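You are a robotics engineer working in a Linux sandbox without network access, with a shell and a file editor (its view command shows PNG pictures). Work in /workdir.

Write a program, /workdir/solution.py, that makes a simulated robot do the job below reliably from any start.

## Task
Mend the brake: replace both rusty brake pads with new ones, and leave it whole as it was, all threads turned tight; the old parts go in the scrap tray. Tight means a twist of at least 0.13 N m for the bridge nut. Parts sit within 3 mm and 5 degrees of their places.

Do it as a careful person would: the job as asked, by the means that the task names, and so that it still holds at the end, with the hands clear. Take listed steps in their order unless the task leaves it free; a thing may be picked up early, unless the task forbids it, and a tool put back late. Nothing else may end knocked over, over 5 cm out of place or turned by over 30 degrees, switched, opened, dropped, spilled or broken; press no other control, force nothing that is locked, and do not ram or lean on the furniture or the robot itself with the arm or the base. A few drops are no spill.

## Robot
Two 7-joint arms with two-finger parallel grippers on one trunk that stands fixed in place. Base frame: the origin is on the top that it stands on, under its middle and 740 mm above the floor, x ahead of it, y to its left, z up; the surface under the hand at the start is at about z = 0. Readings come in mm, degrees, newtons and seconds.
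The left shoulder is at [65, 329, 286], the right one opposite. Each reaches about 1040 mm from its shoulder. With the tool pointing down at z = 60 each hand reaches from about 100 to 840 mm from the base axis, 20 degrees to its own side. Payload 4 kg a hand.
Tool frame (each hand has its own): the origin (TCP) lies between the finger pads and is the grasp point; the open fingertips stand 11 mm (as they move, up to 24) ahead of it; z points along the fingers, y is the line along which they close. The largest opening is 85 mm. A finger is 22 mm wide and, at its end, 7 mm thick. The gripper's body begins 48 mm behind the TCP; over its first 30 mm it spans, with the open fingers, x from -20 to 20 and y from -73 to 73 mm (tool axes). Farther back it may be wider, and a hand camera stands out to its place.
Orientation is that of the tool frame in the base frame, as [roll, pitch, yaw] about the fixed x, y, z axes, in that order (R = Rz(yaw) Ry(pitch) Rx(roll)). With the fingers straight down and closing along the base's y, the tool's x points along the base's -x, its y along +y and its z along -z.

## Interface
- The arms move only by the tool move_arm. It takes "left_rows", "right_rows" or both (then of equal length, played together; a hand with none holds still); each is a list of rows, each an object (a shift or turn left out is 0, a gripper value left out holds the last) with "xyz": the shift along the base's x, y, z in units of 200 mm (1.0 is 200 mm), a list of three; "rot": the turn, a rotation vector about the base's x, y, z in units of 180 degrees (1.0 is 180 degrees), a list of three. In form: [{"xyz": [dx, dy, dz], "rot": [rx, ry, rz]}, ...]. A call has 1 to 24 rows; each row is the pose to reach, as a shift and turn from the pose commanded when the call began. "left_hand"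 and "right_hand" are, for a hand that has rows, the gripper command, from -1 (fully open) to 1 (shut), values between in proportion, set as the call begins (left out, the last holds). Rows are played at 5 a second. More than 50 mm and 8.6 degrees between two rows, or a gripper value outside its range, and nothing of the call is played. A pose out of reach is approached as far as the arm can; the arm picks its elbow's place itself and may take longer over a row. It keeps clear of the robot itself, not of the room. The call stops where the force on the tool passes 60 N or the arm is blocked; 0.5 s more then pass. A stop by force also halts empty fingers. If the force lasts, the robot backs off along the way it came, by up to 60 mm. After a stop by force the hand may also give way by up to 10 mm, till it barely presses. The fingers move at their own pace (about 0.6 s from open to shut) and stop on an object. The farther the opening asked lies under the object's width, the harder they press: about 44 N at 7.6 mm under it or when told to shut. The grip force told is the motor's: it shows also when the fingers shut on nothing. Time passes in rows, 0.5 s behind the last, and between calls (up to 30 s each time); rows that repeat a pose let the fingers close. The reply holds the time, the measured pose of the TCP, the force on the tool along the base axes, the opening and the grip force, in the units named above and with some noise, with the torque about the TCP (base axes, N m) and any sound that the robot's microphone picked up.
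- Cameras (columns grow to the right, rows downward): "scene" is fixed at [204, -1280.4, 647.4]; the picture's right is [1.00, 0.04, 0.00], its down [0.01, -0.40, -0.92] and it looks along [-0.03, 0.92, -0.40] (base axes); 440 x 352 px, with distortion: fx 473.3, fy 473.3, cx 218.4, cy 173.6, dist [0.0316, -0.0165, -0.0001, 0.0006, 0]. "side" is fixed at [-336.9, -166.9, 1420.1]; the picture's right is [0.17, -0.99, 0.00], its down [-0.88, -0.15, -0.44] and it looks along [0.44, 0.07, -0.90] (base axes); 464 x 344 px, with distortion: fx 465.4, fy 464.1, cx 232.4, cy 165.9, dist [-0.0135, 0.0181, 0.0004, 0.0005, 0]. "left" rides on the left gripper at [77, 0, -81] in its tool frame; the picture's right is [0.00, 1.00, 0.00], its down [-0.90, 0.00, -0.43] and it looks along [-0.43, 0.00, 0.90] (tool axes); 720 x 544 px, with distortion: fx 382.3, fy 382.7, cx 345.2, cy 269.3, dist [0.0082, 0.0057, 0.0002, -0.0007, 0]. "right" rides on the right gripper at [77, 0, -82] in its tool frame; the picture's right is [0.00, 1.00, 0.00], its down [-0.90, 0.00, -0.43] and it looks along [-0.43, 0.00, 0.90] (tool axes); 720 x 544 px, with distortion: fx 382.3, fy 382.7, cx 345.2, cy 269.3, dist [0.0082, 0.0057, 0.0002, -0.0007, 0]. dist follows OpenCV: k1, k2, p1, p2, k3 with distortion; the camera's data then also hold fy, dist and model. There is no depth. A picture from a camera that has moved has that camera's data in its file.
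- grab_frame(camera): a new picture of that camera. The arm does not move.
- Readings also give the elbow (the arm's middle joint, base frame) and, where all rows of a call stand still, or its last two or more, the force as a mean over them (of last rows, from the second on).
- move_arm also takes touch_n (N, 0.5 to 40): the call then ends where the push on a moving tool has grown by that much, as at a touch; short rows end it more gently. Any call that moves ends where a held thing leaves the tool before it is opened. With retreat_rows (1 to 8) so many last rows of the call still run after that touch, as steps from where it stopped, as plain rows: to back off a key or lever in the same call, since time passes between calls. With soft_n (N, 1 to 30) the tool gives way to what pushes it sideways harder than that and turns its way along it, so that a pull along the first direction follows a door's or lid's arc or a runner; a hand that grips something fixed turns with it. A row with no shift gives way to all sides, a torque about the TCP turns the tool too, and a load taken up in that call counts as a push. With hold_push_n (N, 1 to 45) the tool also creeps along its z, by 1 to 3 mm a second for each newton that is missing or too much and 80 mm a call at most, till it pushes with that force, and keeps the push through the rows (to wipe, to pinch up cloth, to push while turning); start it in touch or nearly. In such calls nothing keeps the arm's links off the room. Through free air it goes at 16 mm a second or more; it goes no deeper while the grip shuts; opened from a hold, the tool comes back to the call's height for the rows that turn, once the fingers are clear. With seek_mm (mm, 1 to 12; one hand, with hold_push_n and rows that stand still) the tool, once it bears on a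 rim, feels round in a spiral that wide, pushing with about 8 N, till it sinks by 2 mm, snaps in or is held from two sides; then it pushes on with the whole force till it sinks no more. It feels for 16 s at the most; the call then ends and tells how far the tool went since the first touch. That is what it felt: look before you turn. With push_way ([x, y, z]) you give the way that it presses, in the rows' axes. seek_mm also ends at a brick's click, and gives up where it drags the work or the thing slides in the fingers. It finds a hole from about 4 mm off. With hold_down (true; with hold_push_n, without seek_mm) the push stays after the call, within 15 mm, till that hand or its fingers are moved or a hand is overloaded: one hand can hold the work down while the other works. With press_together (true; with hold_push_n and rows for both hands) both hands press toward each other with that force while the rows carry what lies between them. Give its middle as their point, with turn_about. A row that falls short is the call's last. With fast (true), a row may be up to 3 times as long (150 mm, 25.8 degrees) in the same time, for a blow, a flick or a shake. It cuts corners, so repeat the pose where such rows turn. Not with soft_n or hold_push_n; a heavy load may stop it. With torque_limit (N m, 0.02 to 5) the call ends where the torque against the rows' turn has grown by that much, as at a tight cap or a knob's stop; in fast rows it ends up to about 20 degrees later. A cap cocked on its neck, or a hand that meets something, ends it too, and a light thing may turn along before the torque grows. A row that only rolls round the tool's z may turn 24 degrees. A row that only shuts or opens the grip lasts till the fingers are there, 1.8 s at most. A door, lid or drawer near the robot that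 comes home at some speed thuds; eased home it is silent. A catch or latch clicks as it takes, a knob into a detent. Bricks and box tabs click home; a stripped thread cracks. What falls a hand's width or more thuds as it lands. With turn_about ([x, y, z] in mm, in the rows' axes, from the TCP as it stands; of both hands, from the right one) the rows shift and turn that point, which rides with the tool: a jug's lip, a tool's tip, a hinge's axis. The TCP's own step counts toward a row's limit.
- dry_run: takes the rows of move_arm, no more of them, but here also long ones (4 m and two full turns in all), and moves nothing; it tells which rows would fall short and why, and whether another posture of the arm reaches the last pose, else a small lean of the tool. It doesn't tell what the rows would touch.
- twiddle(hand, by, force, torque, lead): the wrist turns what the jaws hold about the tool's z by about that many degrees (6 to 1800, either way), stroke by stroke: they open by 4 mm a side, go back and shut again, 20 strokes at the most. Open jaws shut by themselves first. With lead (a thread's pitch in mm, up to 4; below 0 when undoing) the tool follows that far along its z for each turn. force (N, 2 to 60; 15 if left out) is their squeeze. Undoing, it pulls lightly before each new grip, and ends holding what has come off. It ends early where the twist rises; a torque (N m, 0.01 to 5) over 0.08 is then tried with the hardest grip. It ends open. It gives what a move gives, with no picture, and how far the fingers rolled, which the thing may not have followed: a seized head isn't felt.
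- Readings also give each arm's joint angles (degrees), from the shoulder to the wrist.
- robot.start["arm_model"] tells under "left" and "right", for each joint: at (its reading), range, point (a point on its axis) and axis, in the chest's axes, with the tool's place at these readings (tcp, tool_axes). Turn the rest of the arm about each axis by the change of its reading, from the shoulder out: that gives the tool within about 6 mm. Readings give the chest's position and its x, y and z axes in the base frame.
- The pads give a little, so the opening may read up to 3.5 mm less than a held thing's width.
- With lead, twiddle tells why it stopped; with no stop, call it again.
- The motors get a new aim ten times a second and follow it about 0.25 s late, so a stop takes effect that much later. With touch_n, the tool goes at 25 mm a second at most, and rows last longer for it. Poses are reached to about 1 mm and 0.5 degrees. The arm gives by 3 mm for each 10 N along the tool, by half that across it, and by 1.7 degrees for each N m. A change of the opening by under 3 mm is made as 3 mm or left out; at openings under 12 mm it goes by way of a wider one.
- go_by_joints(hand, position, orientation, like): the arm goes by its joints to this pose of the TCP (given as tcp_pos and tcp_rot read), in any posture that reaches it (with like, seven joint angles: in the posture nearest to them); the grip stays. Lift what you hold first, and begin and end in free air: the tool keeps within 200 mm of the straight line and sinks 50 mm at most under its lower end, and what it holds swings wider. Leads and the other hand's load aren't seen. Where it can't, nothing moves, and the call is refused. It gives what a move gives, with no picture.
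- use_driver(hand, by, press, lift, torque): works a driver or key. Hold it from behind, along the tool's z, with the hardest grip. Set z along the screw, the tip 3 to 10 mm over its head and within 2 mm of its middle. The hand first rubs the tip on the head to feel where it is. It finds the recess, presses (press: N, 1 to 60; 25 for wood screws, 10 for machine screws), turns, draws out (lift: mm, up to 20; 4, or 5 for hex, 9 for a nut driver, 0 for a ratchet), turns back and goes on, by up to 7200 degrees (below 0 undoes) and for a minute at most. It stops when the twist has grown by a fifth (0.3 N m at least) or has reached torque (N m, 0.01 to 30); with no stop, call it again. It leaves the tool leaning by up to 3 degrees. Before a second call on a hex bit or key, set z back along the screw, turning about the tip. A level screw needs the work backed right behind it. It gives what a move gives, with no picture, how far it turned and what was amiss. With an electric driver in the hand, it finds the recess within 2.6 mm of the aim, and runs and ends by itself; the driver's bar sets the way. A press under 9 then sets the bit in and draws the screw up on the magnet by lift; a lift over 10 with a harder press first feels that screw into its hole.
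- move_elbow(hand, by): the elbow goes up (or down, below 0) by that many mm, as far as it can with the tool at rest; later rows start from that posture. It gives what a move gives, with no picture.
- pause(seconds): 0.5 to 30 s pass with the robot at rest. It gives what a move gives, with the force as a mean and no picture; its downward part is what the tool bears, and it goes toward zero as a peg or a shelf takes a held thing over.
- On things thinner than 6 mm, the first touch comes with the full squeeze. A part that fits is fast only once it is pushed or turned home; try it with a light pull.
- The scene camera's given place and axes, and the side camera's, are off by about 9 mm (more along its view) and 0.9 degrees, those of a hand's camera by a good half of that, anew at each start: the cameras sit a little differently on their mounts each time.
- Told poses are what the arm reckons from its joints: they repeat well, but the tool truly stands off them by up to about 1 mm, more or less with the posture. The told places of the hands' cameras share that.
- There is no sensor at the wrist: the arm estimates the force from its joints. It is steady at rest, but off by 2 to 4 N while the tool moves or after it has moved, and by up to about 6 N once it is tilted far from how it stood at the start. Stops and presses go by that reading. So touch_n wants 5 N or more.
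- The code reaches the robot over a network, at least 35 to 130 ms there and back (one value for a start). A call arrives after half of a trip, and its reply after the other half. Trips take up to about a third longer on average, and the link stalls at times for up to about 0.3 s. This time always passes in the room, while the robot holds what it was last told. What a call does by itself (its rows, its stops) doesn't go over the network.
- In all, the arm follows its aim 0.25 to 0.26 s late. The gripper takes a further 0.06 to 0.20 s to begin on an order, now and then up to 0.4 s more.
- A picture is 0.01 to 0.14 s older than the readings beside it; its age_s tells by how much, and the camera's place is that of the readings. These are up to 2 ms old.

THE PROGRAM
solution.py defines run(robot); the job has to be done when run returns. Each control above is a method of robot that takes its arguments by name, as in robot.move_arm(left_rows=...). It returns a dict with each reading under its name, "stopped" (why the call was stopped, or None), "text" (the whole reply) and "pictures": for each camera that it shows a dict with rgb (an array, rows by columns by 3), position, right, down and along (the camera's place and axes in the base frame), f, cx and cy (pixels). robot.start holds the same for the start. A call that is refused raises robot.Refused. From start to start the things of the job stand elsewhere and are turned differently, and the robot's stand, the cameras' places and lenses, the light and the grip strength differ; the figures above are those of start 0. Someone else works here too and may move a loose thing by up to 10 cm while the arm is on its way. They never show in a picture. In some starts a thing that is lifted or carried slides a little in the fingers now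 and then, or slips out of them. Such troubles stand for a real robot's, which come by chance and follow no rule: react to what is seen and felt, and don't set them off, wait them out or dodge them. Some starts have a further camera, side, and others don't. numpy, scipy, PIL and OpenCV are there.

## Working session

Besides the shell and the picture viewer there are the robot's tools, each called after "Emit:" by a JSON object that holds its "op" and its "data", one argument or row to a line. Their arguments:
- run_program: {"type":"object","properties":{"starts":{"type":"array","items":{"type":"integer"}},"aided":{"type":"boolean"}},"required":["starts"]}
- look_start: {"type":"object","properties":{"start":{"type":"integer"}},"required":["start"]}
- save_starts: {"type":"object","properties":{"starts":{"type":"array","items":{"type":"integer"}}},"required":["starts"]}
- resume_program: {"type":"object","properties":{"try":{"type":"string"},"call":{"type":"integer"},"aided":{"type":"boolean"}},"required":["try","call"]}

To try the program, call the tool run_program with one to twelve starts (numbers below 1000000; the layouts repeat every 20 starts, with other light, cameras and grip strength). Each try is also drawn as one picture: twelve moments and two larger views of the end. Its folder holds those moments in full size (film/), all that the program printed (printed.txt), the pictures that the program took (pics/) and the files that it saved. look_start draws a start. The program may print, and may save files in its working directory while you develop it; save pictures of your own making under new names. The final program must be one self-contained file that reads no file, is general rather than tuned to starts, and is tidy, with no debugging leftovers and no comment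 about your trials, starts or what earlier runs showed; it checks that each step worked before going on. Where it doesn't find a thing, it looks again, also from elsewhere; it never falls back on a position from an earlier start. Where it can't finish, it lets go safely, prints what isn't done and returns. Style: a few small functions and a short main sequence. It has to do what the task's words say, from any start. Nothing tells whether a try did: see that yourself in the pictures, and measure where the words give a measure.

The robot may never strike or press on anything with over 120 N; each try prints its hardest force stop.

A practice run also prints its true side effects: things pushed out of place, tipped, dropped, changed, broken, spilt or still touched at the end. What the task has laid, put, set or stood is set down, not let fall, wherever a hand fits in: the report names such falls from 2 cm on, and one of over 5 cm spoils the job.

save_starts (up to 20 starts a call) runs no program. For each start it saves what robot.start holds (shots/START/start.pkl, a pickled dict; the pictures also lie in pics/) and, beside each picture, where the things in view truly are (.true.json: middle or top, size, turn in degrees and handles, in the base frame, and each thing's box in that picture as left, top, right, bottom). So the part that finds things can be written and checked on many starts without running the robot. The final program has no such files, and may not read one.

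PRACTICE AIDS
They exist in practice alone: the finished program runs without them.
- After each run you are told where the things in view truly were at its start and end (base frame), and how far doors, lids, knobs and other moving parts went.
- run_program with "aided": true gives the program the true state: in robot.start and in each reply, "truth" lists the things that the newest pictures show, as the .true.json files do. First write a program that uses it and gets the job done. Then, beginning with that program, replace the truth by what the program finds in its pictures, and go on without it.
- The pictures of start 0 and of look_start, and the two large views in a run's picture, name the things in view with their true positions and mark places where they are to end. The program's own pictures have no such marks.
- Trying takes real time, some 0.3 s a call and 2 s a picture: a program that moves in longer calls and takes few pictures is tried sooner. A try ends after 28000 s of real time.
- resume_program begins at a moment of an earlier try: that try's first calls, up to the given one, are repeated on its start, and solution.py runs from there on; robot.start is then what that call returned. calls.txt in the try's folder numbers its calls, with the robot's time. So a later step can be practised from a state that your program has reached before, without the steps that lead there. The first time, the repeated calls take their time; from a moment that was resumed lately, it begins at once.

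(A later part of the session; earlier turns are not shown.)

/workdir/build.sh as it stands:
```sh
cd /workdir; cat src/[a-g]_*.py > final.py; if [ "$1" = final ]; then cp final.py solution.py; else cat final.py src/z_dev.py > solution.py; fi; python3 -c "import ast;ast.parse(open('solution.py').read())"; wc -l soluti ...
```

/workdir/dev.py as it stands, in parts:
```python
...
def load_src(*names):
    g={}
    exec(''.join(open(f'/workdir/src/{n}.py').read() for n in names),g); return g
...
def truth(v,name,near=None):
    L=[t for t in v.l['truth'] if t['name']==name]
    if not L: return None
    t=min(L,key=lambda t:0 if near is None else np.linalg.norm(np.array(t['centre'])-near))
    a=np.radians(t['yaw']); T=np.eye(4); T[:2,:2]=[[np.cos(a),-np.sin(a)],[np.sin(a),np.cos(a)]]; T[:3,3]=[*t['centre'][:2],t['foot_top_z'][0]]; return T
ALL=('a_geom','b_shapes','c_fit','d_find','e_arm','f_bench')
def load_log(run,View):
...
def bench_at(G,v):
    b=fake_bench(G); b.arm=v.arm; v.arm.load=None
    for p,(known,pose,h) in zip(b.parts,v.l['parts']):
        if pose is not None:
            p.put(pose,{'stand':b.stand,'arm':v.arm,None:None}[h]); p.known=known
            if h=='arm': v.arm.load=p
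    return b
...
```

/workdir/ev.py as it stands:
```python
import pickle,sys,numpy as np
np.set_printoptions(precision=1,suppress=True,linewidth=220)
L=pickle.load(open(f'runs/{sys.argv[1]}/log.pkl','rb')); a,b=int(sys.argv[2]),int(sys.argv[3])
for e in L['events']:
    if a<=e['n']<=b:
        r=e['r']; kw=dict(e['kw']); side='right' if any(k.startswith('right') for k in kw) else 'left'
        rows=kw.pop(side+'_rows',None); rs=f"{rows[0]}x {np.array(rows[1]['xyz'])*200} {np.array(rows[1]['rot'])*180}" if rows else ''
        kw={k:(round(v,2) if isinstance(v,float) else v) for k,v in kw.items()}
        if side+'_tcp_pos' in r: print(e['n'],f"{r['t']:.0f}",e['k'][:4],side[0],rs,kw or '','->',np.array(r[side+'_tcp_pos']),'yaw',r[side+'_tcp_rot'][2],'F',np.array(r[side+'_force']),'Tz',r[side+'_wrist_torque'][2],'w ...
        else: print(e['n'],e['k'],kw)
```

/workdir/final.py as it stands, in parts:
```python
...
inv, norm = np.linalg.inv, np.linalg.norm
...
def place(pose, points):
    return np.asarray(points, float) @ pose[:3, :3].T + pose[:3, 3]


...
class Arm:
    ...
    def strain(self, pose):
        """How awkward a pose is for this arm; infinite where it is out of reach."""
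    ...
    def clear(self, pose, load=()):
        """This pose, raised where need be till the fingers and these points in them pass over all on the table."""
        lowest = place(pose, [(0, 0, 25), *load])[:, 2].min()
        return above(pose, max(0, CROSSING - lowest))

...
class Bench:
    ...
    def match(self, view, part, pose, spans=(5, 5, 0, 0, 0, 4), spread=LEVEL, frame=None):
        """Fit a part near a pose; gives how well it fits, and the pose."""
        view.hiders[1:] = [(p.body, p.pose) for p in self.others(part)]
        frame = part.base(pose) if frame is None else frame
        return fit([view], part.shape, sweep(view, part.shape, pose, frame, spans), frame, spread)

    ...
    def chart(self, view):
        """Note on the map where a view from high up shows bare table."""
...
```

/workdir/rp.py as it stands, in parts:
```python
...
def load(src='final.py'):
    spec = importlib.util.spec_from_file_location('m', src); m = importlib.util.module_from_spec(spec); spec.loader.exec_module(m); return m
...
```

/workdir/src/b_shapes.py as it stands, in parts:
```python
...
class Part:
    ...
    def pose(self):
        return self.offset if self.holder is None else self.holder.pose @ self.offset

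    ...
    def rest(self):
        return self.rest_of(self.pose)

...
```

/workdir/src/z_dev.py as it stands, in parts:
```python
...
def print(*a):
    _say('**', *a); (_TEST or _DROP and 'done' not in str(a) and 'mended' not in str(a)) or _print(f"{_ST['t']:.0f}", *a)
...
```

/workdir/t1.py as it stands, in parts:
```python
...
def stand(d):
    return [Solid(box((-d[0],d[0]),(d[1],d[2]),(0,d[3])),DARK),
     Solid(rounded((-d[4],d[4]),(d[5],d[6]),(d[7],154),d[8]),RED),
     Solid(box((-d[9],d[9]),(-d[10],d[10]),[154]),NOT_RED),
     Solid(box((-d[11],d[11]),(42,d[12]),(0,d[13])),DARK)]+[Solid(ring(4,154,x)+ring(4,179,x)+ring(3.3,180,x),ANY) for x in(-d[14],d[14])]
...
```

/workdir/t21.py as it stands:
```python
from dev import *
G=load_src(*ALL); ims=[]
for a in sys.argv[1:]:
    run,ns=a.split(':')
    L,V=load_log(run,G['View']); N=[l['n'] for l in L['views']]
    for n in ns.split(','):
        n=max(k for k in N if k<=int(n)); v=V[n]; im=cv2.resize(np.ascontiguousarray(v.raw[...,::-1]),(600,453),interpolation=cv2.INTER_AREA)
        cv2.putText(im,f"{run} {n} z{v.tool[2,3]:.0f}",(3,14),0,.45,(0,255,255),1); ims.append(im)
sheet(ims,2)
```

Emit:
{"op": "resume_program", "data": {
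  "try": "038_start59",
  "call": 395,
  "aided": true
}}

```text
start 59: the program ran to its end; ended at 986 s after 228 calls; force stops 0; side effects: none; picture: runs/041_start59/film.png
truly, at the start (base frame, mm): new brake pad middle [433.0, -299.0, 42.0], turned -14.0 degrees; new brake pad middle [447.0, -245.0, 42.0], turned -14.0 degrees; pad retainer clip middle [318.0, -106.0, 164.0], turned -45.0 degrees; black caliper bridge middle [318.0, -106.0, 162.0], turned -45.0 degrees; bridge nut middle [285.0, -73.0, 180.0], turned -45.0 degrees; bridge nut middle [351.0, -139.0, 180.0], turned -45.0 degrees; rusty brake pad middle [310.0, -114.0, 145.0], turned -45.0 degrees; rusty brake pad middle [326.0, -98.0, 145.0], turned 135.0 degrees; scrap top [134.0, 92.0, 4.0], turned -45.0 degrees; brake stand middle [322.0, -103.0, 90.0], turned -45.0 degrees; slotted pad block middle [440.0, -272.0, 11.0], turned -14.0 degrees
truly, at the end (base frame, mm): new brake pad middle [309.0, -114.0, 145.0], turned -45.0 degrees; new brake pad middle [325.0, -98.0, 145.0], turned 135.0 degrees; pad retainer clip middle [460.0, 176.0, 10.0], turned -45.0 degrees; black caliper bridge middle [332.0, 133.0, 6.0], turned -45.0 degrees; bridge nut middle [426.0, 40.0, 12.0], turned 165.0 degrees; bridge nut middle [436.0, 4.0, 9.0], turned -66.0 degrees; rusty brake pad middle [177.0, 82.0, 38.0], turned -45.0 degrees; rusty brake pad middle [127.0, 131.0, 38.0], turned 135.0 degrees; scrap top [134.0, 92.0, 4.0], turned -45.0 degrees
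True
```

```bash
cd /workdir; grep -v "search\|  fit\|  load" runs/041_start59/trace.txt | cut -c1-170 | sed -n '/mount/,$p' | head -40
```

```text
796 #104 ===== mount new pad cpu 27
808 #115 measure new pad 1.33 tilt 0 [139 -68  15] err [0.1 1.9 0. ] rest1 TILT 81
808 #116   dry right hand would fall short: row 4 (row 4: joint 6, 7 at its end (1 is at the shoulder); short by 21.0 mm and 69.0 degrees; another posture of the arm reac
850 #132 calibrated left [ 72.2    0.55 -76.66 -20.43 -19.82  88.46] err [-0.  -0.3  0. ] -0.1
850 #133 choose left new pad w40 rest1>1 lean 20>20 twist -95 1 [139 -67  15] [-259  278    7] cpu 37
864 #143   took new pad 40.5 [-0.8  0.1  1.8]
892 #161 choose left new pad w24 rest1>0 lean 40>50 twist -43 83 [-259  276    7] [-100  240    0] cpu 43
905 #171   took new pad 24.0 [-1.2 -0.1  1.5]
923 #183 ** the new pad does not lie as it did
946 #197 measure new pad 1.55 tilt 0 [-103  233    0] err [-0.2 -0.4 -0. ] -0.0
951 #200 choose left new pad w5 rest0>0 lean 0>0 twist -45 13 [-103  233    0] [  0  12 111] cpu 49
964 #210   took new pad 4.8 [-1.2  0.   1.9]
977 #221 inserted new pad 111.8 [1.2 0.9 1.8]
979 #224   sits new pad True [0.84, 0.6, 0.67] err [0.7 0.8 0.2] -0.1
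979 #224 ===== get_clear cpu 51
```

```bash
cd /workdir; sed -i "s/^_TEST = .*/_TEST = 'pad'/" src/z_dev.py; sh build.sh
```

```text
1675 solution.py
```

Emit:
{"op": "run_program", "data": {
  "starts": [3,9,14,17,6],
  "aided": true
}}

```text
start 3: the program ran to its end; ended at 1895 s after 821 calls; force stops 0; side effects: none; picture: runs/042_start3/film.png
truly, at the start (base frame, mm): new brake pad middle [182.0, -244.0, 42.0], turned -103.0 degrees; new brake pad middle [237.0, -256.0, 42.0], turned -103.0 degrees; pad retainer clip middle [200.0, 50.0, 164.0], turned -90.0 degrees; black caliper bridge middle [200.0, 50.0, 162.0], turned -90.0 degrees; bridge nut middle [200.0, 97.0, 180.0], turned -90.0 degrees; bridge nut middle [200.0, 3.0, 180.0], turned -90.0 degrees; rusty brake pad middle [188.0, 50.0, 145.0], turned -90.0 degrees; rusty brake pad middle [212.0, 50.0, 145.0], turned 90.0 degrees; scrap top [210.0, 320.0, 4.0], turned -90.0 degrees; brake stand middle [205.0, 50.0, 90.0], turned -90.0 degrees; brake leaflet middle [481.0, -252.0, 133.0], turned -90.0 degrees; scrap tray middle [210.0, 320.0, 18.0], turned -90.0 degrees; slotted pad block middle [210.0, -250.0, 11.0], turned -103.0 degrees; black spin-on filter middle [550.0, 470.0, 41.0], turned -90.0 degrees
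truly, at the end (base frame, mm): new brake pad middle [182.0, -244.0, 42.0], turned -103.0 degrees; new brake pad middle [237.0, -256.0, 42.0], turned -103.0 degrees; pad retainer clip middle [500.0, 188.0, 10.0], turned -90.0 degrees; black caliper bridge middle [440.0, 168.0, 6.0], turned -90.0 degrees; bridge nut middle [380.0, 129.0, 12.0], turned 120.0 degrees; bridge nut middle [370.0, 208.0, 12.0], turned 0.0 degrees; rusty brake pad middle [236.0, 286.0, 11.0], turned 90.0 degrees; rusty brake pad middle [233.0, 354.0, 38.0], turned 90.0 degrees; scrap top [210.0, 320.0, 4.0], turned -90.0 degrees; scrap tray middle [210.0, 320.0, 18.0], turned -90.0 degrees; brake stand middle [204.0, 50.0, 90.0], turned -90.0 degrees; black spin-on filter middle [550.0, 470.0, 41.0], turned -90.0 degrees; caliper paint can middle [530.0, 600.0, 63.0], turned -90.0 degrees
scrap@413+104 scrap@556+113 scrap@669+1226

start 9: the program ran to its end; ended at 2616 s after 1128 calls; force stops 0; side effects: bk old0 was dropped, not set down; picture: runs/042_start9/film.png
truly, at the start (base frame, mm): new brake pad middle [432.0, -297.0, 42.0], turned -61.0 degrees; new brake pad middle [481.0, -270.0, 42.0], turned -61.0 degrees; pad retainer clip middle [318.0, -106.0, 164.0], turned -45.0 degrees; black caliper bridge middle [318.0, -106.0, 162.0], turned -45.0 degrees; bridge nut middle [285.0, -73.0, 180.0], turned -45.0 degrees; bridge nut middle [351.0, -139.0, 180.0], turned -45.0 degrees; rusty brake pad middle [310.0, -114.0, 145.0], turned -45.0 degrees; rusty brake pad middle [326.0, -98.0, 145.0], turned 135.0 degrees; scrap top [134.0, 92.0, 4.0], turned -45.0 degrees; brake stand middle [322.0, -102.0, 90.0], turned -45.0 degrees
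truly, at the end (base frame, mm): new brake pad middle [432.0, -297.0, 42.0], turned -61.0 degrees; new brake pad middle [481.0, -270.0, 42.0], turned -61.0 degrees; pad retainer clip middle [388.0, 249.0, 10.0], turned -45.0 degrees; black caliper bridge middle [454.0, 99.0, 6.0], turned -45.0 degrees; bridge nut middle [389.0, 77.0, 12.0], turned -135.0 degrees; bridge nut middle [331.0, 134.0, 12.0], turned 165.0 degrees; rusty brake pad middle [315.0, -53.0, 42.0], turned -49.0 degrees; rusty brake pad middle [326.0, -98.0, 145.0], turned 135.0 degrees; scrap top [134.0, 92.0, 4.0], turned -45.0 degrees; brake stand middle [321.0, -103.0, 90.0], turned -45.0 degrees; slotted pad block middle [457.0, -283.0, 11.0], turned -61.0 degrees; scrap tray middle [134.0, 92.0, 18.0], turned -45.0 degrees
~~~~~~~~~~^^^^^^^^^^^^^^^^^
  File "solution.py", line 962, in look_down
    return self.chart(arm.look())
                      ~~~~~~~~^^
  File "solution.py", line 1554, in new
    r = old(*a, **k); after(r, *a, **k); return r
  File "solution.py", line 622, in look
    return View(self.robot.grab_frame(camera=self.side)['pictures'][self.side], self)
                ~~~~~~~~~~~~~~~~~~~~~^^^^^^^^^^^^^^^^^^
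  File "solution.py", line 1542, in f
    if _TEST and _ST['t'] > 2600: raise SystemError('too long')
                                  ^^^^^^^^^^^^^^^^^^^^^^^^^^^^^
SystemError: too long

start 14: the program ran to its end; ended at 589 s after 341 calls; force stops 0; side effects: bk old0 is still touched; picture: runs/042_start14/film.png
truly, at the start (base frame, mm): new brake pad middle [94.0, -185.0, 42.0], turned -52.0 degrees; new brake pad middle [138.0, -151.0, 42.0], turned -52.0 degrees; pad retainer clip middle [200.0, 50.0, 164.0], turned -90.0 degrees; black caliper bridge middle [200.0, 50.0, 162.0], turned -90.0 degrees; bridge nut middle [200.0, 97.0, 180.0], turned -90.0 degrees; bridge nut middle [200.0, 3.0, 180.0], turned -90.0 degrees; rusty brake pad middle [188.0, 50.0, 145.0], turned -90.0 degrees; rusty brake pad middle [212.0, 50.0, 145.0], turned 90.0 degrees; scrap top [210.0, 320.0, 4.0], turned -90.0 degrees; black spin-on filter middle [550.0, 470.0, 41.0], turned -90.0 degrees; brake stand middle [205.0, 50.0, 90.0], turned -90.0 degrees; caliper paint can middle [530.0, 600.0, 63.0], turned -90.0 degrees; brake leaflet middle [489.0, -233.0, 133.0], turned -92.0 degrees
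truly, at the end (base frame, mm): new brake pad middle [94.0, -185.0, 42.0], turned -52.0 degrees; new brake pad middle [138.0, -151.0, 42.0], turned -52.0 degrees; pad retainer clip middle [500.0, 202.0, 10.0], turned -90.0 degrees; black caliper bridge middle [438.0, 180.0, 6.0], turned -90.0 degrees; bridge nut middle [379.0, 141.0, 12.0], turned -180.0 degrees; bridge nut middle [379.0, 211.0, 12.0], turned 61.0 degrees; rusty brake pad middle [331.0, 148.0, 401.0], turned 90.0 degrees; rusty brake pad middle [211.0, 50.0, 145.0], turned 90.0 degrees; scrap top [209.0, 332.0, 4.0], turned -90.0 degrees; brake stand middle [205.0, 50.0, 90.0], turned -90.0 degrees
scrap@412+177 FAIL

start 17: the program ran to its end; ended at 1266 s after 765 calls; force stops 0; side effects: none; picture: runs/042_start17/film.png
truly, at the start (base frame, mm): new brake pad middle [240.0, -332.0, 42.0], turned -90.0 degrees; new brake pad middle [296.0, -333.0, 42.0], turned -90.0 degrees; pad retainer clip middle [200.0, -50.0, 164.0], turned -90.0 degrees; black caliper bridge middle [200.0, -50.0, 162.0], turned -90.0 degrees; bridge nut middle [200.0, -3.0, 180.0], turned -90.0 degrees; bridge nut middle [200.0, -97.0, 180.0], turned -90.0 degrees; rusty brake pad middle [188.0, -50.0, 145.0], turned -90.0 degrees; rusty brake pad middle [212.0, -50.0, 145.0], turned 90.0 degrees; scrap top [210.0, 220.0, 4.0], turned -90.0 degrees; brake leaflet middle [511.0, -357.0, 133.0], turned -89.0 degrees; slotted pad block middle [268.0, -332.0, 11.0], turned -90.0 degrees; black spin-on filter middle [550.0, 370.0, 41.0], turned -90.0 degrees; brake stand middle [205.0, -50.0, 90.0], turned -90.0 degrees
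truly, at the end (base frame, mm): new brake pad middle [210.0, -50.0, 145.0], turned 90.0 degrees; new brake pad middle [187.0, -51.0, 145.0], turned -90.0 degrees; pad retainer clip middle [499.0, 88.0, 10.0], turned -90.0 degrees; black caliper bridge middle [439.0, 69.0, 6.0], turned -90.0 degrees; bridge nut middle [380.0, 28.0, 12.0], turned 120.0 degrees; bridge nut middle [369.0, 100.0, 12.0], turned 120.0 degrees; rusty brake pad middle [235.0, 255.0, 11.0], turned 89.0 degrees; rusty brake pad middle [232.0, 185.0, 11.0], turned -90.0 degrees; scrap top [210.0, 220.0, 4.0], turned -90.0 degrees; brake stand middle [204.0, -50.0, 90.0], turned -90.0 degrees; slotted pad block middle [281.0, -313.0, 11.0], turned -73.0 degrees; scrap tray middle [210.0, 220.0, 18.0], turned -90.0 degrees
scrap@412+138 scrap@717+150 scrap@867+60 scrap@966+82 mount@1048+100 mount@1147+119

start 6: the program ran to its end; ended at 1446 s after 886 calls; force stops 0; side effects: bk pad0 is still touched; picture: runs/042_start6/film.png
truly, at the start (base frame, mm): new brake pad middle [49.0, -226.0, 42.0], turned -84.0 degrees; new brake pad middle [105.0, -220.0, 42.0], turned -84.0 degrees; pad retainer clip middle [200.0, -50.0, 164.0], turned -90.0 degrees; black caliper bridge middle [200.0, -50.0, 162.0], turned -90.0 degrees; bridge nut middle [200.0, -3.0, 180.0], turned -90.0 degrees; bridge nut middle [200.0, -97.0, 180.0], turned -90.0 degrees; rusty brake pad middle [188.0, -50.0, 145.0], turned -90.0 degrees; rusty brake pad middle [212.0, -50.0, 145.0], turned 90.0 degrees; scrap top [210.0, 220.0, 4.0], turned -90.0 degrees; brake stand middle [205.0, -50.0, 90.0], turned -90.0 degrees; brake leaflet middle [414.0, -434.0, 133.0], turned -96.0 degrees
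truly, at the end (base frame, mm): new brake pad middle [87.0, -196.0, 62.0], turned -92.0 degrees; new brake pad middle [104.0, -229.0, 42.0], turned -84.0 degrees; pad retainer clip middle [499.0, 92.0, 10.0], turned -89.0 degrees; black caliper bridge middle [439.0, 72.0, 6.0], turned -90.0 degrees; bridge nut middle [380.0, 20.0, 12.0], turned 0.0 degrees; bridge nut middle [368.0, 102.0, 12.0], turned 60.0 degrees; rusty brake pad middle [195.0, 189.0, 11.0], turned 88.0 degrees; rusty brake pad middle [236.0, 187.0, 38.0], turned 87.0 degrees; scrap top [216.0, 227.0, 4.0], turned -90.0 degrees; slotted pad block middle [76.0, -230.0, 11.0], turned -84.0 degrees; brake stand middle [204.0, -49.0, 90.0], turned -90.0 degrees; brake leaflet middle [414.0, -434.0, 133.0], turned -96.0 degrees; scrap tray middle [216.0, 227.0, 18.0], turned -90.0 degrees
scrap@408+115 scrap@664+100 scrap@764+84 scrap@1259+87 mount@1346+101 FAIL
```

```bash
cd /workdir; for s in 14 6; do echo "== $s"; grep -v "search\|  fit\|  load" runs/042_start$s/trace.txt | cut -c1-200 | tail -32; done
```

```text
== 14
323 #158 measure new pad 1.49 tilt 0 [ 235 -108    8] err [-0.2 -1.1 -0. ] 0.3
323 #158 ===== park bridge cpu 8
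332 #163 choose left bridge w22 rest0>0 lean 0>0 twist -27 -71 [  0   0 156] [-130  240    0] cpu 9
344 #173   took bridge 22.0 [-0.4 -0.2  2. ]
357 #184 ===== park clip cpu 10
364 #189 choose left clip w2 rest0>0 lean 0>0 twist 70 26 [  0   0 154] [-150  300    0] cpu 11
378 #199   took clip 2.0 [-0.5 -0.2  1. ]
391 #210 ** the clip does not lie as it did
412 #224 measure clip 1.88 tilt 0 [-152  301    1] err [-0.6 -0.4  0. ] 0.6
412 #224 ===== scrap rusty pad cpu 16
421 #227 choose left rusty pad w5 rest0>0 lean 30>30 twist -15 -38 [  0 -12 111] [-233   35    5] cpu 19
434 #237   took rusty pad 4.9 [-0.2 -1.   0.6]
439 #241 INJECTED DROP rusty pad [-48  -3 234]
439 #242 MOVED scrap tray [210.0, 320.0, 18.0] [209.0, 329.0, 18.0] -90.0
440 #242   !! heard: thud
441 #243 ** the rusty pad was dropped for the test
453 #257 measure rusty pad 1.65 tilt 0 [-180   71    8] err [ 0.4 -0.5  0. ] rest2 TILT 90
490 #271 calibrated right [ 76.85  -2.26 -82.44 -20.48 -19.82  88.48] err [-0.6 -0.4 -0. ] 0.1
490 #272   dry right hand would fall short: row 4, 5, 6, 7, 8 (row 4: joint 6, 7 at its end (1 is at the shoulder); short by 10.0 mm and 60.0 degrees; another posture of the arm reaches the last pose)
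490 #273 choose right rusty pad w40 rest2>2 lean 0>0 twist 95 14 [-181   71    7] [-232   24   11] cpu 30
503 #283   took rusty pad 40.0 [-0.2  2.   0.7]
513 #289 ** the right arm did not get to [203. 257.  53.]
530 #296 ** no arm finds a way to move the rusty pad
536 #301 ** no arm finds a way to move the rusty pad
543 #306 ** no arm finds a way to move the rusty pad
549 #311 ** no arm finds a way to move the rusty pad
555 #316 ** no arm finds a way to move the rusty pad
562 #321 ** no arm finds a way to move the rusty pad
570 #326 ** no arm finds a way to move the rusty pad
577 #331 ** no arm finds a way to move the rusty pad
583 #336 ** no arm finds a way to move the rusty pad
589 #341 ** no arm finds a way to move the rusty pad
== 6
1431 #865 ** the left arm did not get to [  89. -189.  263.]
1431 #866   !! left hand out of reach, approached as far as the arm can: row 1 (row 1: the arm would meet the other arm; short by 8.0 mm and 0.0 degrees)
1432 #867   !! left hand out of reach, approached as far as the arm can: row 1 (row 1: the arm would meet the other arm; short by 10.0 mm and 0.0 degrees)
1433 #868   !! left hand out of reach, approached as far as the arm can: row 1 (row 1: the arm would meet the other arm; short by 43.0 mm and 0.0 degrees)
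1433 #868 ** the left arm did not get to [  89. -189.  380.]
1434 #869   !! left hand out of reach, approached as far as the arm can: row 1 (row 1: the arm would meet the other arm; short by 10.0 mm and 0.0 degrees)
1434 #870   !! left hand out of reach, approached as far as the arm can: row 1 (row 1: the arm would meet the other arm; short by 43.0 mm and 0.0 degrees)
1434 #870 ** the left arm did not get to [  89. -189.  380.]
1435 #871   !! left hand out of reach, approached as far as the arm can: row 1 (row 1: the arm would meet the other arm; short by 10.0 mm and 0.0 degrees)
1436 #872   !! left hand out of reach, approached as far as the arm can: row 1 (row 1: the arm would meet the other arm; short by 43.0 mm and 0.0 degrees)
1436 #872 ** the left arm did not get to [  89. -189.  380.]
1437 #873   !! left hand out of reach, approached as far as the arm can: row 1 (row 1: the arm would meet the other arm; short by 10.0 mm and 0.0 degrees)
1437 #874   !! left hand out of reach, approached as far as the arm can: row 1 (row 1: the arm would meet the other arm; short by 43.0 mm and 0.0 degrees)
1437 #874 ** the left arm did not get to [  89. -189.  380.]
1438 #875   !! left hand out of reach, approached as far as the arm can: row 1 (row 1: the arm would meet the other arm; short by 10.0 mm and 0.0 degrees)
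1439 #876   !! left hand out of reach, approached as far as the arm can: row 1 (row 1: the arm would meet the other arm; short by 43.0 mm and 0.0 degrees)
1439 #876 ** the left arm did not get to [  89. -189.  380.]
1440 #877   !! left hand out of reach, approached as far as the arm can: row 1 (row 1: the arm would meet the other arm; short by 10.0 mm and 0.0 degrees)
1440 #878   !! left hand out of reach, approached as far as the arm can: row 1 (row 1: the arm would meet the other arm; short by 43.0 mm and 0.0 degrees)
1440 #878 ** the left arm did not get to [  89. -189.  380.]
1441 #879   !! left hand out of reach, approached as far as the arm can: row 1 (row 1: the arm would meet the other arm; short by 10.0 mm and 0.0 degrees)
1442 #880   !! left hand out of reach, approached as far as the arm can: row 1 (row 1: the arm would meet the other arm; short by 43.0 mm and 0.0 degrees)
1442 #880 ** the left arm did not get to [  89. -189.  380.]
1443 #881   !! left hand out of reach, approached as far as the arm can: row 1 (row 1: the arm would meet the other arm; short by 10.0 mm and 0.0 degrees)
1443 #882   !! left hand out of reach, approached as far as the arm can: row 1 (row 1: the arm would meet the other arm; short by 43.0 mm and 0.0 degrees)
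1443 #882 ** the left arm did not get to [  89. -189.  380.]
1444 #883   !! left hand out of reach, approached as far as the arm can: row 1 (row 1: the arm would meet the other arm; short by 10.0 mm and 0.0 degrees)
1445 #884   !! left hand out of reach, approached as far as the arm can: row 1 (row 1: the arm would meet the other arm; short by 43.0 mm and 0.0 degrees)
1445 #884 ** the left arm did not get to [  89. -189.  380.]
1446 #885   !! left hand out of reach, approached as far as the arm can: row 1 (row 1: the arm would meet the other arm; short by 10.0 mm and 0.0 degrees)
1446 #886   !! left hand out of reach, approached as far as the arm can: row 1 (row 1: the arm would meet the other arm; short by 43.0 mm and 0.0 degrees)
1446 #886 ** the left arm did not get to [  89. -189.  380.]
```

```bash
cd /workdir; echo == 3; grep -v "search\|  fit\|  load" runs/042_start3/trace.txt | awk '$1>=669' | cut -c1-150 | head -40; echo == 9;  grep -v "search\|  fit\|  load" runs/042_start9/trace.txt | awk '$1>=400' | cut -c1-150 | head -36
```

```text
== 3
669 #373 ===== scrap rusty pad cpu 61
691 #380 choose left rusty pad w24 rest0>0 lean 15>15 twist 50 -4 [  0  12 111] [-305   33    4] cpu 64
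703 #390   took rusty pad 24.0 [-0.7  0.   1.2]
708 #392 INJECTED DROP rusty pad [  0  11 235]
709 #393   !! heard: thud
710 #394 ** the rusty pad was dropped for the test
728 #408 measure rusty pad 0.33 tilt 0 [ 13  30 154] err [ 18.5 -13.2  43. ] 176.0
757 #414 measure rusty pad 0.37 tilt 0 [ 13  29 154] err [ 17.8 -13.2  43. ] 177.5
790 #423 measure rusty pad 0.00 tilt 0 [-230   35    0] err [-0.1 -6.2 23.5] -90.0 TILT 90
794 #429 measure rusty pad 0.72 tilt 58 [ -2 -29  27] err [ -36.6   32.3 -103. ] rest1
823 #435 measure rusty pad 0.10 tilt 0 [-31  -9   7] err [ -19.8   30.  -103.5] -29.0
839 #447 measure rusty pad 0.49 tilt 1 [ 37  36 184] err [ 24.9 -37.9  73.5] 179.8
864 #453 measure rusty pad 0.79 tilt 58 [ -2 -30  27] err [ -37.4   31.8 -103.4] rest1
890 #459 measure rusty pad 0.68 tilt 6 [-59  10 153] err [-2.  24.2 11.1] rest1
923 #468 measure rusty pad 0.68 tilt 0 [143 222   0] err [ 210.7 -143.7 -111. ] 179.9
937 #477 measure rusty pad 0.35 tilt 0 [ 42  17 154] err [  5.9 -43.   43. ] -0.5
962 #483 measure rusty pad 0.50 tilt 4 [ 32  15 167] err [  4.5 -30.2  56.6] -0.1
982 #489 measure rusty pad 0.60 tilt 56 [-57   9 169] err [-2.6 22.  23. ] rest1
1003 #501 measure rusty pad 0.54 tilt 5 [ 12   9 132] err [ -3.7 -10.3  21.6] -1.2
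1032 #507 measure rusty pad 0.36 tilt 0 [ 13  33 154] err [ 21.7 -13.2  43. ] 178.0
1069 #518 measure rusty pad 0.47 tilt 2 [ 39  36 184] err [ 25.5 -41.2  73.6] 179.7
1092 #524 measure rusty pad 0.60 tilt 5 [ 10   9 130] err [-2.6 -7.4 19.4] -0.5
1117 #530 measure rusty pad 0.49 tilt 2 [ 10  37 181] err [ 26.2 -10.6  70.4] 179.6
1147 #539 measure rusty pad 0.49 tilt 3 [120 270  38] err [ 256.7 -121.5  -73.3] -9.3
1157 #545 measure rusty pad 0.63 tilt 0 [153 218   0] err [ 206.8 -154.1 -111. ] 173.7
1169 #551 measure rusty pad 0.48 tilt 4 [118 269  39] err [ 256.7 -120.4  -71.4] -9.4
1187 #563 measure rusty pad 0.51 tilt 5 [  3  33 147] err [20.8 -0.8 35.6] 178.0
1211 #575 measure rusty pad 0.64 tilt 0 [142 220   0] err [ 208.1 -143.1 -111. ] 157.3
1222 #581 measure rusty pad 0.57 tilt 0 [150 217   0] err [ 205.1 -150.9 -111. ] 179.0
1234 #587 measure rusty pad 0.00 tilt 0 [-170   62    0] err [ 26.6 -67.1  23. ] -90.0 TILT 90
1268 #608 measure rusty pad 0.46 tilt 1 [-33  35 182] err [22.8 33.5 71.3] -179.9
1301 #614 measure rusty pad 0.50 tilt 2 [-37  32 188] err [22.  36.2 77.2] -179.7
1331 #620 measure rusty pad 0.44 tilt 2 [-34  34 183] err [22.8 33.9 72.4] -180.0
1377 #635 measure rusty pad 0.49 tilt 2 [-35  32 187] err [21.6 35.6 76.4] -179.8
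1409 #641 measure rusty pad 0.48 tilt 2 [-34  32 186] err [21.9 34.6 75.3] -179.9
1442 #647 measure rusty pad 0.46 tilt 0 [-21  19 154] err [ 7.3 20.  43. ] 0.4
1480 #656 measure rusty pad 0.00 tilt 0 [376 308   0] err [ 296.7 -376.5 -110.9] -90.0
1485 #662 measure rusty pad 0.48 tilt 0 [135 221   0] err [ 210. -136. -111.] 167.5
1499 #671 measure rusty pad 0.58 tilt 0 [143 222   0] err [ 210.4 -143.9 -111. ] 163.3
1518 #680 measure rusty pad 0.48 tilt 3 [-35  32 188] err [21.8 35.2 77. ] -179.9
== 9
402 #213   took clip 20.0 [-1.3 -0.5 -0.7]
417 #224 ===== scrap rusty pad cpu 20
425 #227 choose left rusty pad w5 rest0>0 lean 0>0 twist 17 22 [  0 -12 111] [-234   32    4] cpu 23
439 #237   took rusty pad 4.8 [-1.4  0.1  0.2]
445 #241 INJECTED DROP rusty pad [-141   15  234]
446 #242   !! heard: thud
447 #243 ** the rusty pad was dropped for the test
470 #266 measure rusty pad 0.58 tilt 0 [-59   9 161] err [-19.6  16.1  16. ] rest1
490 #272 measure rusty pad 0.64 tilt 5 [-57  12 155] err [-17.8  15.9  12.6] rest1
509 #278 measure rusty pad 0.57 tilt 7 [-13 -40 150] err [-22.5  -3.8   9.1] rest1
536 #290 measure rusty pad 0.70 tilt 5 [-58  11 153] err [-18.7  16.3  11.4] rest1
563 #302 measure rusty pad 0.67 tilt 5 [-58  11 154] err [-18.6  16.1  12.3] rest1
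594 #316 measure rusty pad 0.41 tilt 0 [-53  12 161] err [-14.4  13.1  16. ] rest1
639 #340 measure rusty pad 0.33 tilt 0 [ 22  15 154] err [ 16.9 -13.   43. ] -0.1
680 #354 calibrated right [ 80.12  -3.17 -94.22 -20.51 -19.69  88.47] err [-0.1  0.7  0. ] -0.5
686 #363 measure rusty pad 0.54 tilt 6 [-29  34 149] err [-2.9 33.2 37.7] -179.3
714 #369 measure rusty pad 0.71 tilt 85 [-3 23 33] err [-2.1 -6.3 -8.3] rest2
752 #383 measure rusty pad 0.57 tilt 0 [-64  39   8] err [-14.8  19.5  -0.5] -9.0
752 #384   dry right hand would fall short: row 4 (row 4: joint 6, 7 at its end (1 is at the shoulder); short by 5.0 mm and 36.0 degrees; another post
772 #388   dry right hand would fall short: row 4 (row 4: joint 6, 7 at its end (1 is at the shoulder); short by 13.0 mm and 71.0 degrees; another pos
774 #392   dry right hand would fall short: row 4 (row 4: joint 6, 7 at its end (1 is at the shoulder); short by 4.0 mm and 32.0 degrees; another post
777 #396   dry right hand would fall short: row 4 (row 4: joint 6, 7 at its end (1 is at the shoulder); short by 1.0 mm and 14.0 degrees; another post
778 #399 measure rusty pad 0.55 tilt 0 [ 26   9 161] err [-7.8  4.1 16. ] rest1
817 #413 measure rusty pad 0.53 tilt 0 [-24  31 154] err [-4. 31. 43.] 0.4
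817 #414   dry right hand would fall short: row 4 (row 4: joint 6, 7 at its end (1 is at the shoulder); short by 5.0 mm and 35.0 degrees; another post
834 #418   dry right hand would fall short: row 4 (row 4: joint 6, 7 at its end (1 is at the shoulder); short by 2.0 mm and 20.0 degrees; another post
835 #421 measure rusty pad 0.59 tilt 6 [ 54  10 161] err [ 13.3 -14.3  14.5] rest1
863 #430 measure rusty pad 0.42 tilt 0 [-60  36   8] err [-14.   15.8  -0.5] -2.6
886 #436 measure rusty pad 0.92 tilt 0 [-40  34   8] err [-1.5  0.1 -0.5] -0.2
886 #436 ** no arm finds a way to move the rusty pad
915 #445   dry right hand would fall short: row 4 (row 4: joint 6, 7 at its end (1 is at the shoulder); short by 18.0 mm and 78.0 degrees; another pos
928 #457 measure rusty pad 0.78 tilt 30 [-32  29  16] err [-7.2  5.4  3.3] -4.6
944 #463 measure rusty pad 0.52 tilt 0 [-61  37   8] err [-13.8  16.5  -0.5] -8.5
972 #473 measure rusty pad 0.66 tilt 6 [-58  12 153] err [-18.2  17.4  11.8] rest1
988 #479 measure rusty pad 0.67 tilt 6 [-59  12 152] err [-18.5  18.   10.5] rest1
1004 #485 measure rusty pad 0.63 tilt 7 [-58  12 152] err [-18.   17.5  10.9] rest1
```

```bash
cd /workdir; awk '$1>=490 && $1<=531' runs/042_start14/trace.txt | cut -c1-170; python3 ev.py 042_start14 287 291 | cut -c1-200; echo; awk '$1>=1346 && $1<=1431' runs/042_start6/trace.txt | grep -v search | cut -c1-210 | head -40
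```

```text
490 #271 calibrated right [ 76.85  -2.26 -82.44 -20.48 -19.82  88.48] err [-0.6 -0.4 -0. ] 0.1
490 #272   dry right hand would fall short: row 4, 5, 6, 7, 8 (row 4: joint 6, 7 at its end (1 is at the shoulder); short by 10.0 mm and 60.0 degrees; another posture of 
490 #273 choose right rusty pad w40 rest2>2 lean 0>0 twist 95 14 [-181   71    7] [-232   24   11] cpu 30
493 #275   fit rusty pad z136 q0.67 lead 0.40 err [ 2.3 -0.2  0. ] rest2 TILT 90
497 #278   fit rusty pad z66 q0.79 lead 0.40 err [ 0.9 -0.6 -0. ] rest2 TILT 90
503 #283   took rusty pad 40.0 [-0.2  2.   0.7]
507 #286   load rusty pad q0.87 [-0.1 -0.3 -0.1  0.  -0.1 -0.1] err [ 0.2 -0.9  0.6] rest2 TILT 90
511 #288   load rusty pad q0.91 [ 0.1  0.  -0.   0.  -0.1  0. ] err [ 0.3 -0.2  0.5] rest2 TILT 90
511 #288   fit scrap tray z91 q0.76 lead 0.00 err [ 0.3 -9.9 -0.1] 0.1
513 #289 ** the right arm did not get to [203. 257.  53.]
530 #296 ** no arm finds a way to move the rusty pad
287 511 move r 13x [ -84.9   52.7 -170.5] [ -0.   -0.1 -72.3]  -> [203.8 258.1  91. ] yaw 90.8 F [ 0.9  1.2 -0.6] Tz -0.12 w 40.0 
288 grab_frame {'camera': 'right'}
289 513 move r 1x [ -0.7  -1.3 -38.4] [-0.2 -0.1 -0.6]  -> [203.2 257.5  57.4] yaw 89.9 F [-0.5 -1.   8.1] Tz 0.1 w 40.0 
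290 522 move r 23x [  0.    0.  222.6] [0. 0. 0.] {'touch_n': 20} -> [202.2 255.3 275.2] yaw 89.8 F [ 0.4  1.7 -1.8] Tz -0.02 w 40.0 
291 524 move r 1x [0.  0.  4.8] [0. 0. 0.] {'touch_n': 20} -> [202.  256.4 280.6] yaw 89.8 F [ 0.6  1.8 -1.2] Tz 0.08 w 40.0 

1346 #811   fit scrap tray z124 q0.89 lead 0.00 err [-0.4 -0.8 -0.5] 0.3
1346 #811   fit rusty pad z124 q0.70 lead 0.30 err [0.  0.2 0. ] 0.4
1346 #811 ===== mount new pad cpu 235
1353 #814 choose right new pad w5 rest0>0 lean 30>30 twist -1 15 [ 177 -151    8] [  0 -12 111] cpu 238
1356 #816   fit new pad z187 q0.74 lead 0.20 err [-0.1 -0.6 -0. ] 0.6
1360 #819   fit new pad z118 q0.73 lead 0.37 err [ 0.2 -1.  -0.1] 0.8
1366 #824   took new pad 4.8 [-0.9 -0.1  1.2]
1369 #826 INJECTED DROP new pad [ 178 -150  114]
1370 #827   !! heard: thud
1371 #828 ** the new pad was dropped for the test
1383 #842 measure new pad 1.63 tilt 6 [ 104 -115   22] err [-0.7  0.5 -0.3] rest2 TILT 90
1410 #851 choose left new pad w68 rest2>2 lean 6>0 twist -14 21 [ 104 -115   22] [-226  190    7] cpu 248
1413 #853   fit new pad z147 q0.28 lead 0.39 err [-1.   5.8 -0.3] rest2 TILT 90
1418 #856   fit new pad z77 q0.19 lead 0.40 err [-1.   5.8 -0.3] rest2 TILT 90
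1424 #861   took new pad 68.1 [ 1.3  1.5 -0.9]
1426 #863 MOVED slotted pad block [77.0, -224.0, 11.0] [76.0, -230.0, 11.0] -84.0
1429 #863   !! left hand out of reach, approached as far as the arm can: row 12 (row 12: the arm would meet the robot's body; short by 6.0 mm and 0.0 degrees)
1430 #864   !! left hand out of reach, approached as far as the arm can: row 1 (row 1: the arm would meet the robot's body; short by 4.0 mm and 0.0 degrees)
1431 #865   !! left hand out of reach, approached as far as the arm can: row 1 (row 1: the arm would meet the other arm; short by 46.0 mm and 0.0 degrees)
1431 #865 ** the left arm did not get to [  89. -189.  263.]
1431 #866   !! left hand out of reach, approached as far as the arm can: row 1 (row 1: the arm would meet the other arm; short by 8.0 mm and 0.0 degrees)
```

```bash
cd /workdir; python3 - <<'E'
import pickle,numpy as np
L=pickle.load(open('runs/042_start6/log.pkl','rb'))
for e in L['events']:
    r=e['r']
    if 848<=e['n']<=868 and 'left_elbow' in r: print(e['n'],e['k'][:4],r['left_tcp_pos'],r['left_tcp_rot'],'elb',r['left_elbow'],[round(a) for a in r['left_joint angles']],'| R',np.round(r['right_tcp_pos']),np.round(r['right_elbow']))
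E
python3 t21.py 042_start14:288 042_start6:862; ls runs/042_start6/film | tail -4
```

```text
848 move [-149.1, 639.9, 460.5] [-179.7, 0.2, 40.1] elb [-166.1, 352.9, 640.2] [3, -33, 77, 70, 36, 114, 48] | R [-149. -641.  460.] [-167. -355.  639.]
849 move [289.9, 220.1, 459.7] [-179.9, 0.1, 40.0] elb [-12.0, 267.9, 696.0] [-46, -12, -52, 84, -10, 104, -48] | R [-149. -641.  460.] [-167. -354.  640.]
850 go_b [310.7, 199.8, 450.2] [179.8, -0.2, -25.0] elb [36.2, 346.9, 706.1] [24, -4, -2, 84, 0, 100, -2] | R [-149. -641.  460.] [-166. -354.  640.]
852 move [120.6, -153.8, 147.3] [174.3, -2.2, -93.5] elb [177.0, 117.1, 628.9] [63, 36, -26, 92, 11, 54, 3] | R [-149. -641.  460.] [-167. -354.  640.]
854 move [122.2, -148.6, 145.7] [174.3, -2.7, -94.0] elb [178.9, 122.0, 632.1] [62, 35, -26, 94, 11, 53, 4] | R [-149. -641.  460.] [-166. -354.  640.]
855 move [122.3, -148.2, 76.6] [174.3, -2.6, -94.0] elb [189.0, 86.0, 604.0] [63, 41, -24, 98, 14, 43, 3] | R [-149. -641.  460.] [-166. -354.  640.]
857 move [122.4, -148.6, 76.0] [174.4, -2.4, -94.4] elb [189.1, 85.0, 603.0] [64, 42, -24, 98, 14, 43, 3] | R [-149. -641.  460.] [-166. -354.  640.]
858 move [121.3, -148.7, 61.9] [174.3, -2.2, -94.5] elb [190.2, 76.1, 594.9] [64, 43, -23, 98, 14, 41, 3] | R [-149. -641.  460.] [-166. -354.  640.]
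859 move [118.6, -149.9, 37.7] [174.4, -2.1, -94.5] elb [191.0, 62.1, 583.1] [65, 46, -22, 99, 15, 38, 2] | R [-149. -641.  460.] [-166. -354.  640.]
860 move [119.5, -149.7, 37.9] [174.3, -2.7, -94.5] elb [191.8, 64.0, 583.9] [65, 45, -22, 99, 15, 37, 2] | R [-149. -641.  460.] [-166. -354.  640.]
861 move [119.7, -149.6, 38.2] [174.4, -2.7, -94.4] elb [190.9, 63.9, 584.1] [65, 45, -22, 99, 15, 37, 2] | R [-149. -641.  460.] [-166. -354.  640.]
862 move [120.2, -149.2, 63.2] [174.4, -2.7, -94.4] elb [189.0, 77.9, 597.0] [64, 43, -23, 98, 14, 41, 2] | R [-149. -641.  460.] [-166. -354.  640.]
863 move [88.7, -189.1, 79.7] [174.4, -2.7, -94.4] elb [169.3, 59.1, 589.0] [69, 44, -23, 90, 14, 47, -1] | R [-149. -641.  460.] [-166. -354.  640.]
864 move [88.8, -189.0, 79.3] [174.4, -2.7, -94.4] elb [169.3, 59.1, 589.0] [69, 44, -23, 90, 14, 47, -1] | R [-149. -641.  460.] [-166. -354.  640.]
865 move [88.8, -189.0, 79.2] [174.4, -2.6, -94.4] elb [169.3, 59.1, 589.0] [69, 44, -23, 90, 14, 47, -1] | R [-149. -641.  460.] [-166. -354.  640.]
866 move [88.8, -189.0, 81.4] [174.4, -2.7, -94.4] elb [168.9, 60.1, 590.1] [69, 44, -23, 90, 14, 47, -1] | R [-149. -641.  460.] [-166. -354.  640.]
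867 move [88.8, -189.0, 81.1] [174.4, -2.6, -94.4] elb [168.9, 60.1, 590.1] [69, 44, -23, 90, 14, 47, -1] | R [-149. -641.  460.] [-166. -354.  640.]
868 move [88.8, -189.0, 81.2] [174.4, -2.6, -94.4] elb [168.9, 60.1, 590.1] [69, 44, -23, 90, 14, 47, -1] | R [-149. -641.  460.] [-166. -354.  640.]
08_870s.png
09_1018s.png
10_1263s.png
11_1446s.png
```

```bash
cd /workdir; sed -n '/^def sweep/,/^def fit/p' src/c_fit.py; cat > t39.py <<'E'
from dev import *
G=load_src(*ALL,'g_job'); place=G['place']; inv=np.linalg.inv
L,V=load_log('042_start14',G['View']); N=[l['n'] for l in L['views']]
v=V[288]; b=bench_at(G,v); T=truth(v,'scrap tray') if truth(v,'scrap tray') is not None else None; print(T[:3,3])
for span in (5,10,15):
    q,p=b.match(v,b.tray,b.tray.pose,(span,span,0,0,0,4)); print(span,round(q,2),round(G['cover'](v,b.tray,p),2),p[:3,3]-T[:3,3])
n=[k for k in N if k>290][0]; v=V[n]; b=bench_at(G,v); b.chart(v); pad=v.arm.load
for s in G['free_spots'](b,pad): print((inv(b.stand.pose)@s)[:2,3],s[:2,3],np.linalg.norm(s[:3,3]+(0,0,260+309)-(65,-329,286)))
L=pickle.load(open('runs/042_start6/log.pkl','rb')); print([(e['n'],e['r']['stopped']) for e in L['events'] if 863<=e['n']<=867])
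E
python3 t39.py
```

```text
def sweep(view, shape, pose, frame, spans):
    """The pose, within these spans of the frame's axes, whose outline lies best on edges."""
    points, normals, tints = (a[::1 + len(a) // 120] for a in view.outline(shape, pose))
    if len(points) < 8:
        return pose
    pixels, spans = view.project(place(pose, points)), np.array(spans)
    free = np.flatnonzero(spans)
    rates = np.array([view.project(place(nudged(pose, frame, np.eye(6)[k]), points)) - pixels for k in free])
    counts = (np.abs(rates).mean(1).max(1) * spans[free] / 1.5).clip(1, 8).astype(int)
    steps = np.array(list(itertools.product(*[np.linspace(-1, 1, 2 * n + 1) for n in counts])))
    scores = saturate(view.contrast(pixels + np.tensordot(steps * spans[free], rates, 1), normals, tints, 1.5))
    best = np.zeros(6)
    best[free] = steps[(scores.mean(1) - .03 * (steps ** 2).sum(1)).argmax()]
    return nudged(pose, frame, best * spans)


def fit(views, shape, pose, frame, spread, mount_spread=(0,) * 6, starts=None):
[209. 329.   0.]
5 0.76 0.47 [ 0.3  -9.93  0.4 ]
10 0.78 0.45 [ 0.3  -4.95  0.41]
15 0.83 0.43 [ 0.27 -1.05  0.38]
[-130.  130.] [329.15 179.79] 639.3242643336902
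[-10. 290.] [489.38  60.1 ] 641.5474947116268
[-170.  100.] [299.07 219.74] 660.2967152056937
[(863, None), (864, None), (865, None), (866, None), (867, None)]
```

```bash
cd /workdir; cat > t39.py <<'E'
from dev import *
G=load_src(*ALL,'g_job'); place=G['place']; inv=np.linalg.inv
L,V=load_log('042_start14',G['View']); N=[l['n'] for l in L['views']]
S=pickle.load(open('shots/14/start.pkl','rb')); arms=[G['Arm'](None,s,S) for s in ('left','right')]
n=[k for k in N if k>290][0]; v=V[n]; b=bench_at(G,v); pad=v.arm.load; b.arms=arms
for l in L['views']:
    if l['n']<=n and l['T'][2,3]>350 and l['n']>12: b.chart(V[l['n']])
hold=G['Hold'](inv(pad.offset),40.)
for s in G['free_spots'](b,pad):
    hand=s@pad.rest.pose@hold.pose
    print((inv(b.stand.pose)@s)[:2,3],s[:2,3],[round(a.strain(a.clear(hand)),0) for a in arms],G['hindrance'](b,pad,hand,52,np.zeros(G['MAP_SIZE'])),place(hand,G['hand_points'](52))[:,2].min())
print(G['efforts'](b,pad,[pad.pose],[hold]))
E
python3 t39.py
```

```text
[-260.  180.] [378.9  309.89] [np.float64(5.0), inf] 0.3716414433049128 5.37221352863007
[-280.  230.] [428.86 329.98] [np.float64(5.0), inf] 0.3716414433049128 5.37221352863007
[-310.  190.] [388.81 359.91] [np.float64(5.0), inf] 0.3716414433049128 5.37221352863007
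[[[50.25 38.25]]]
```

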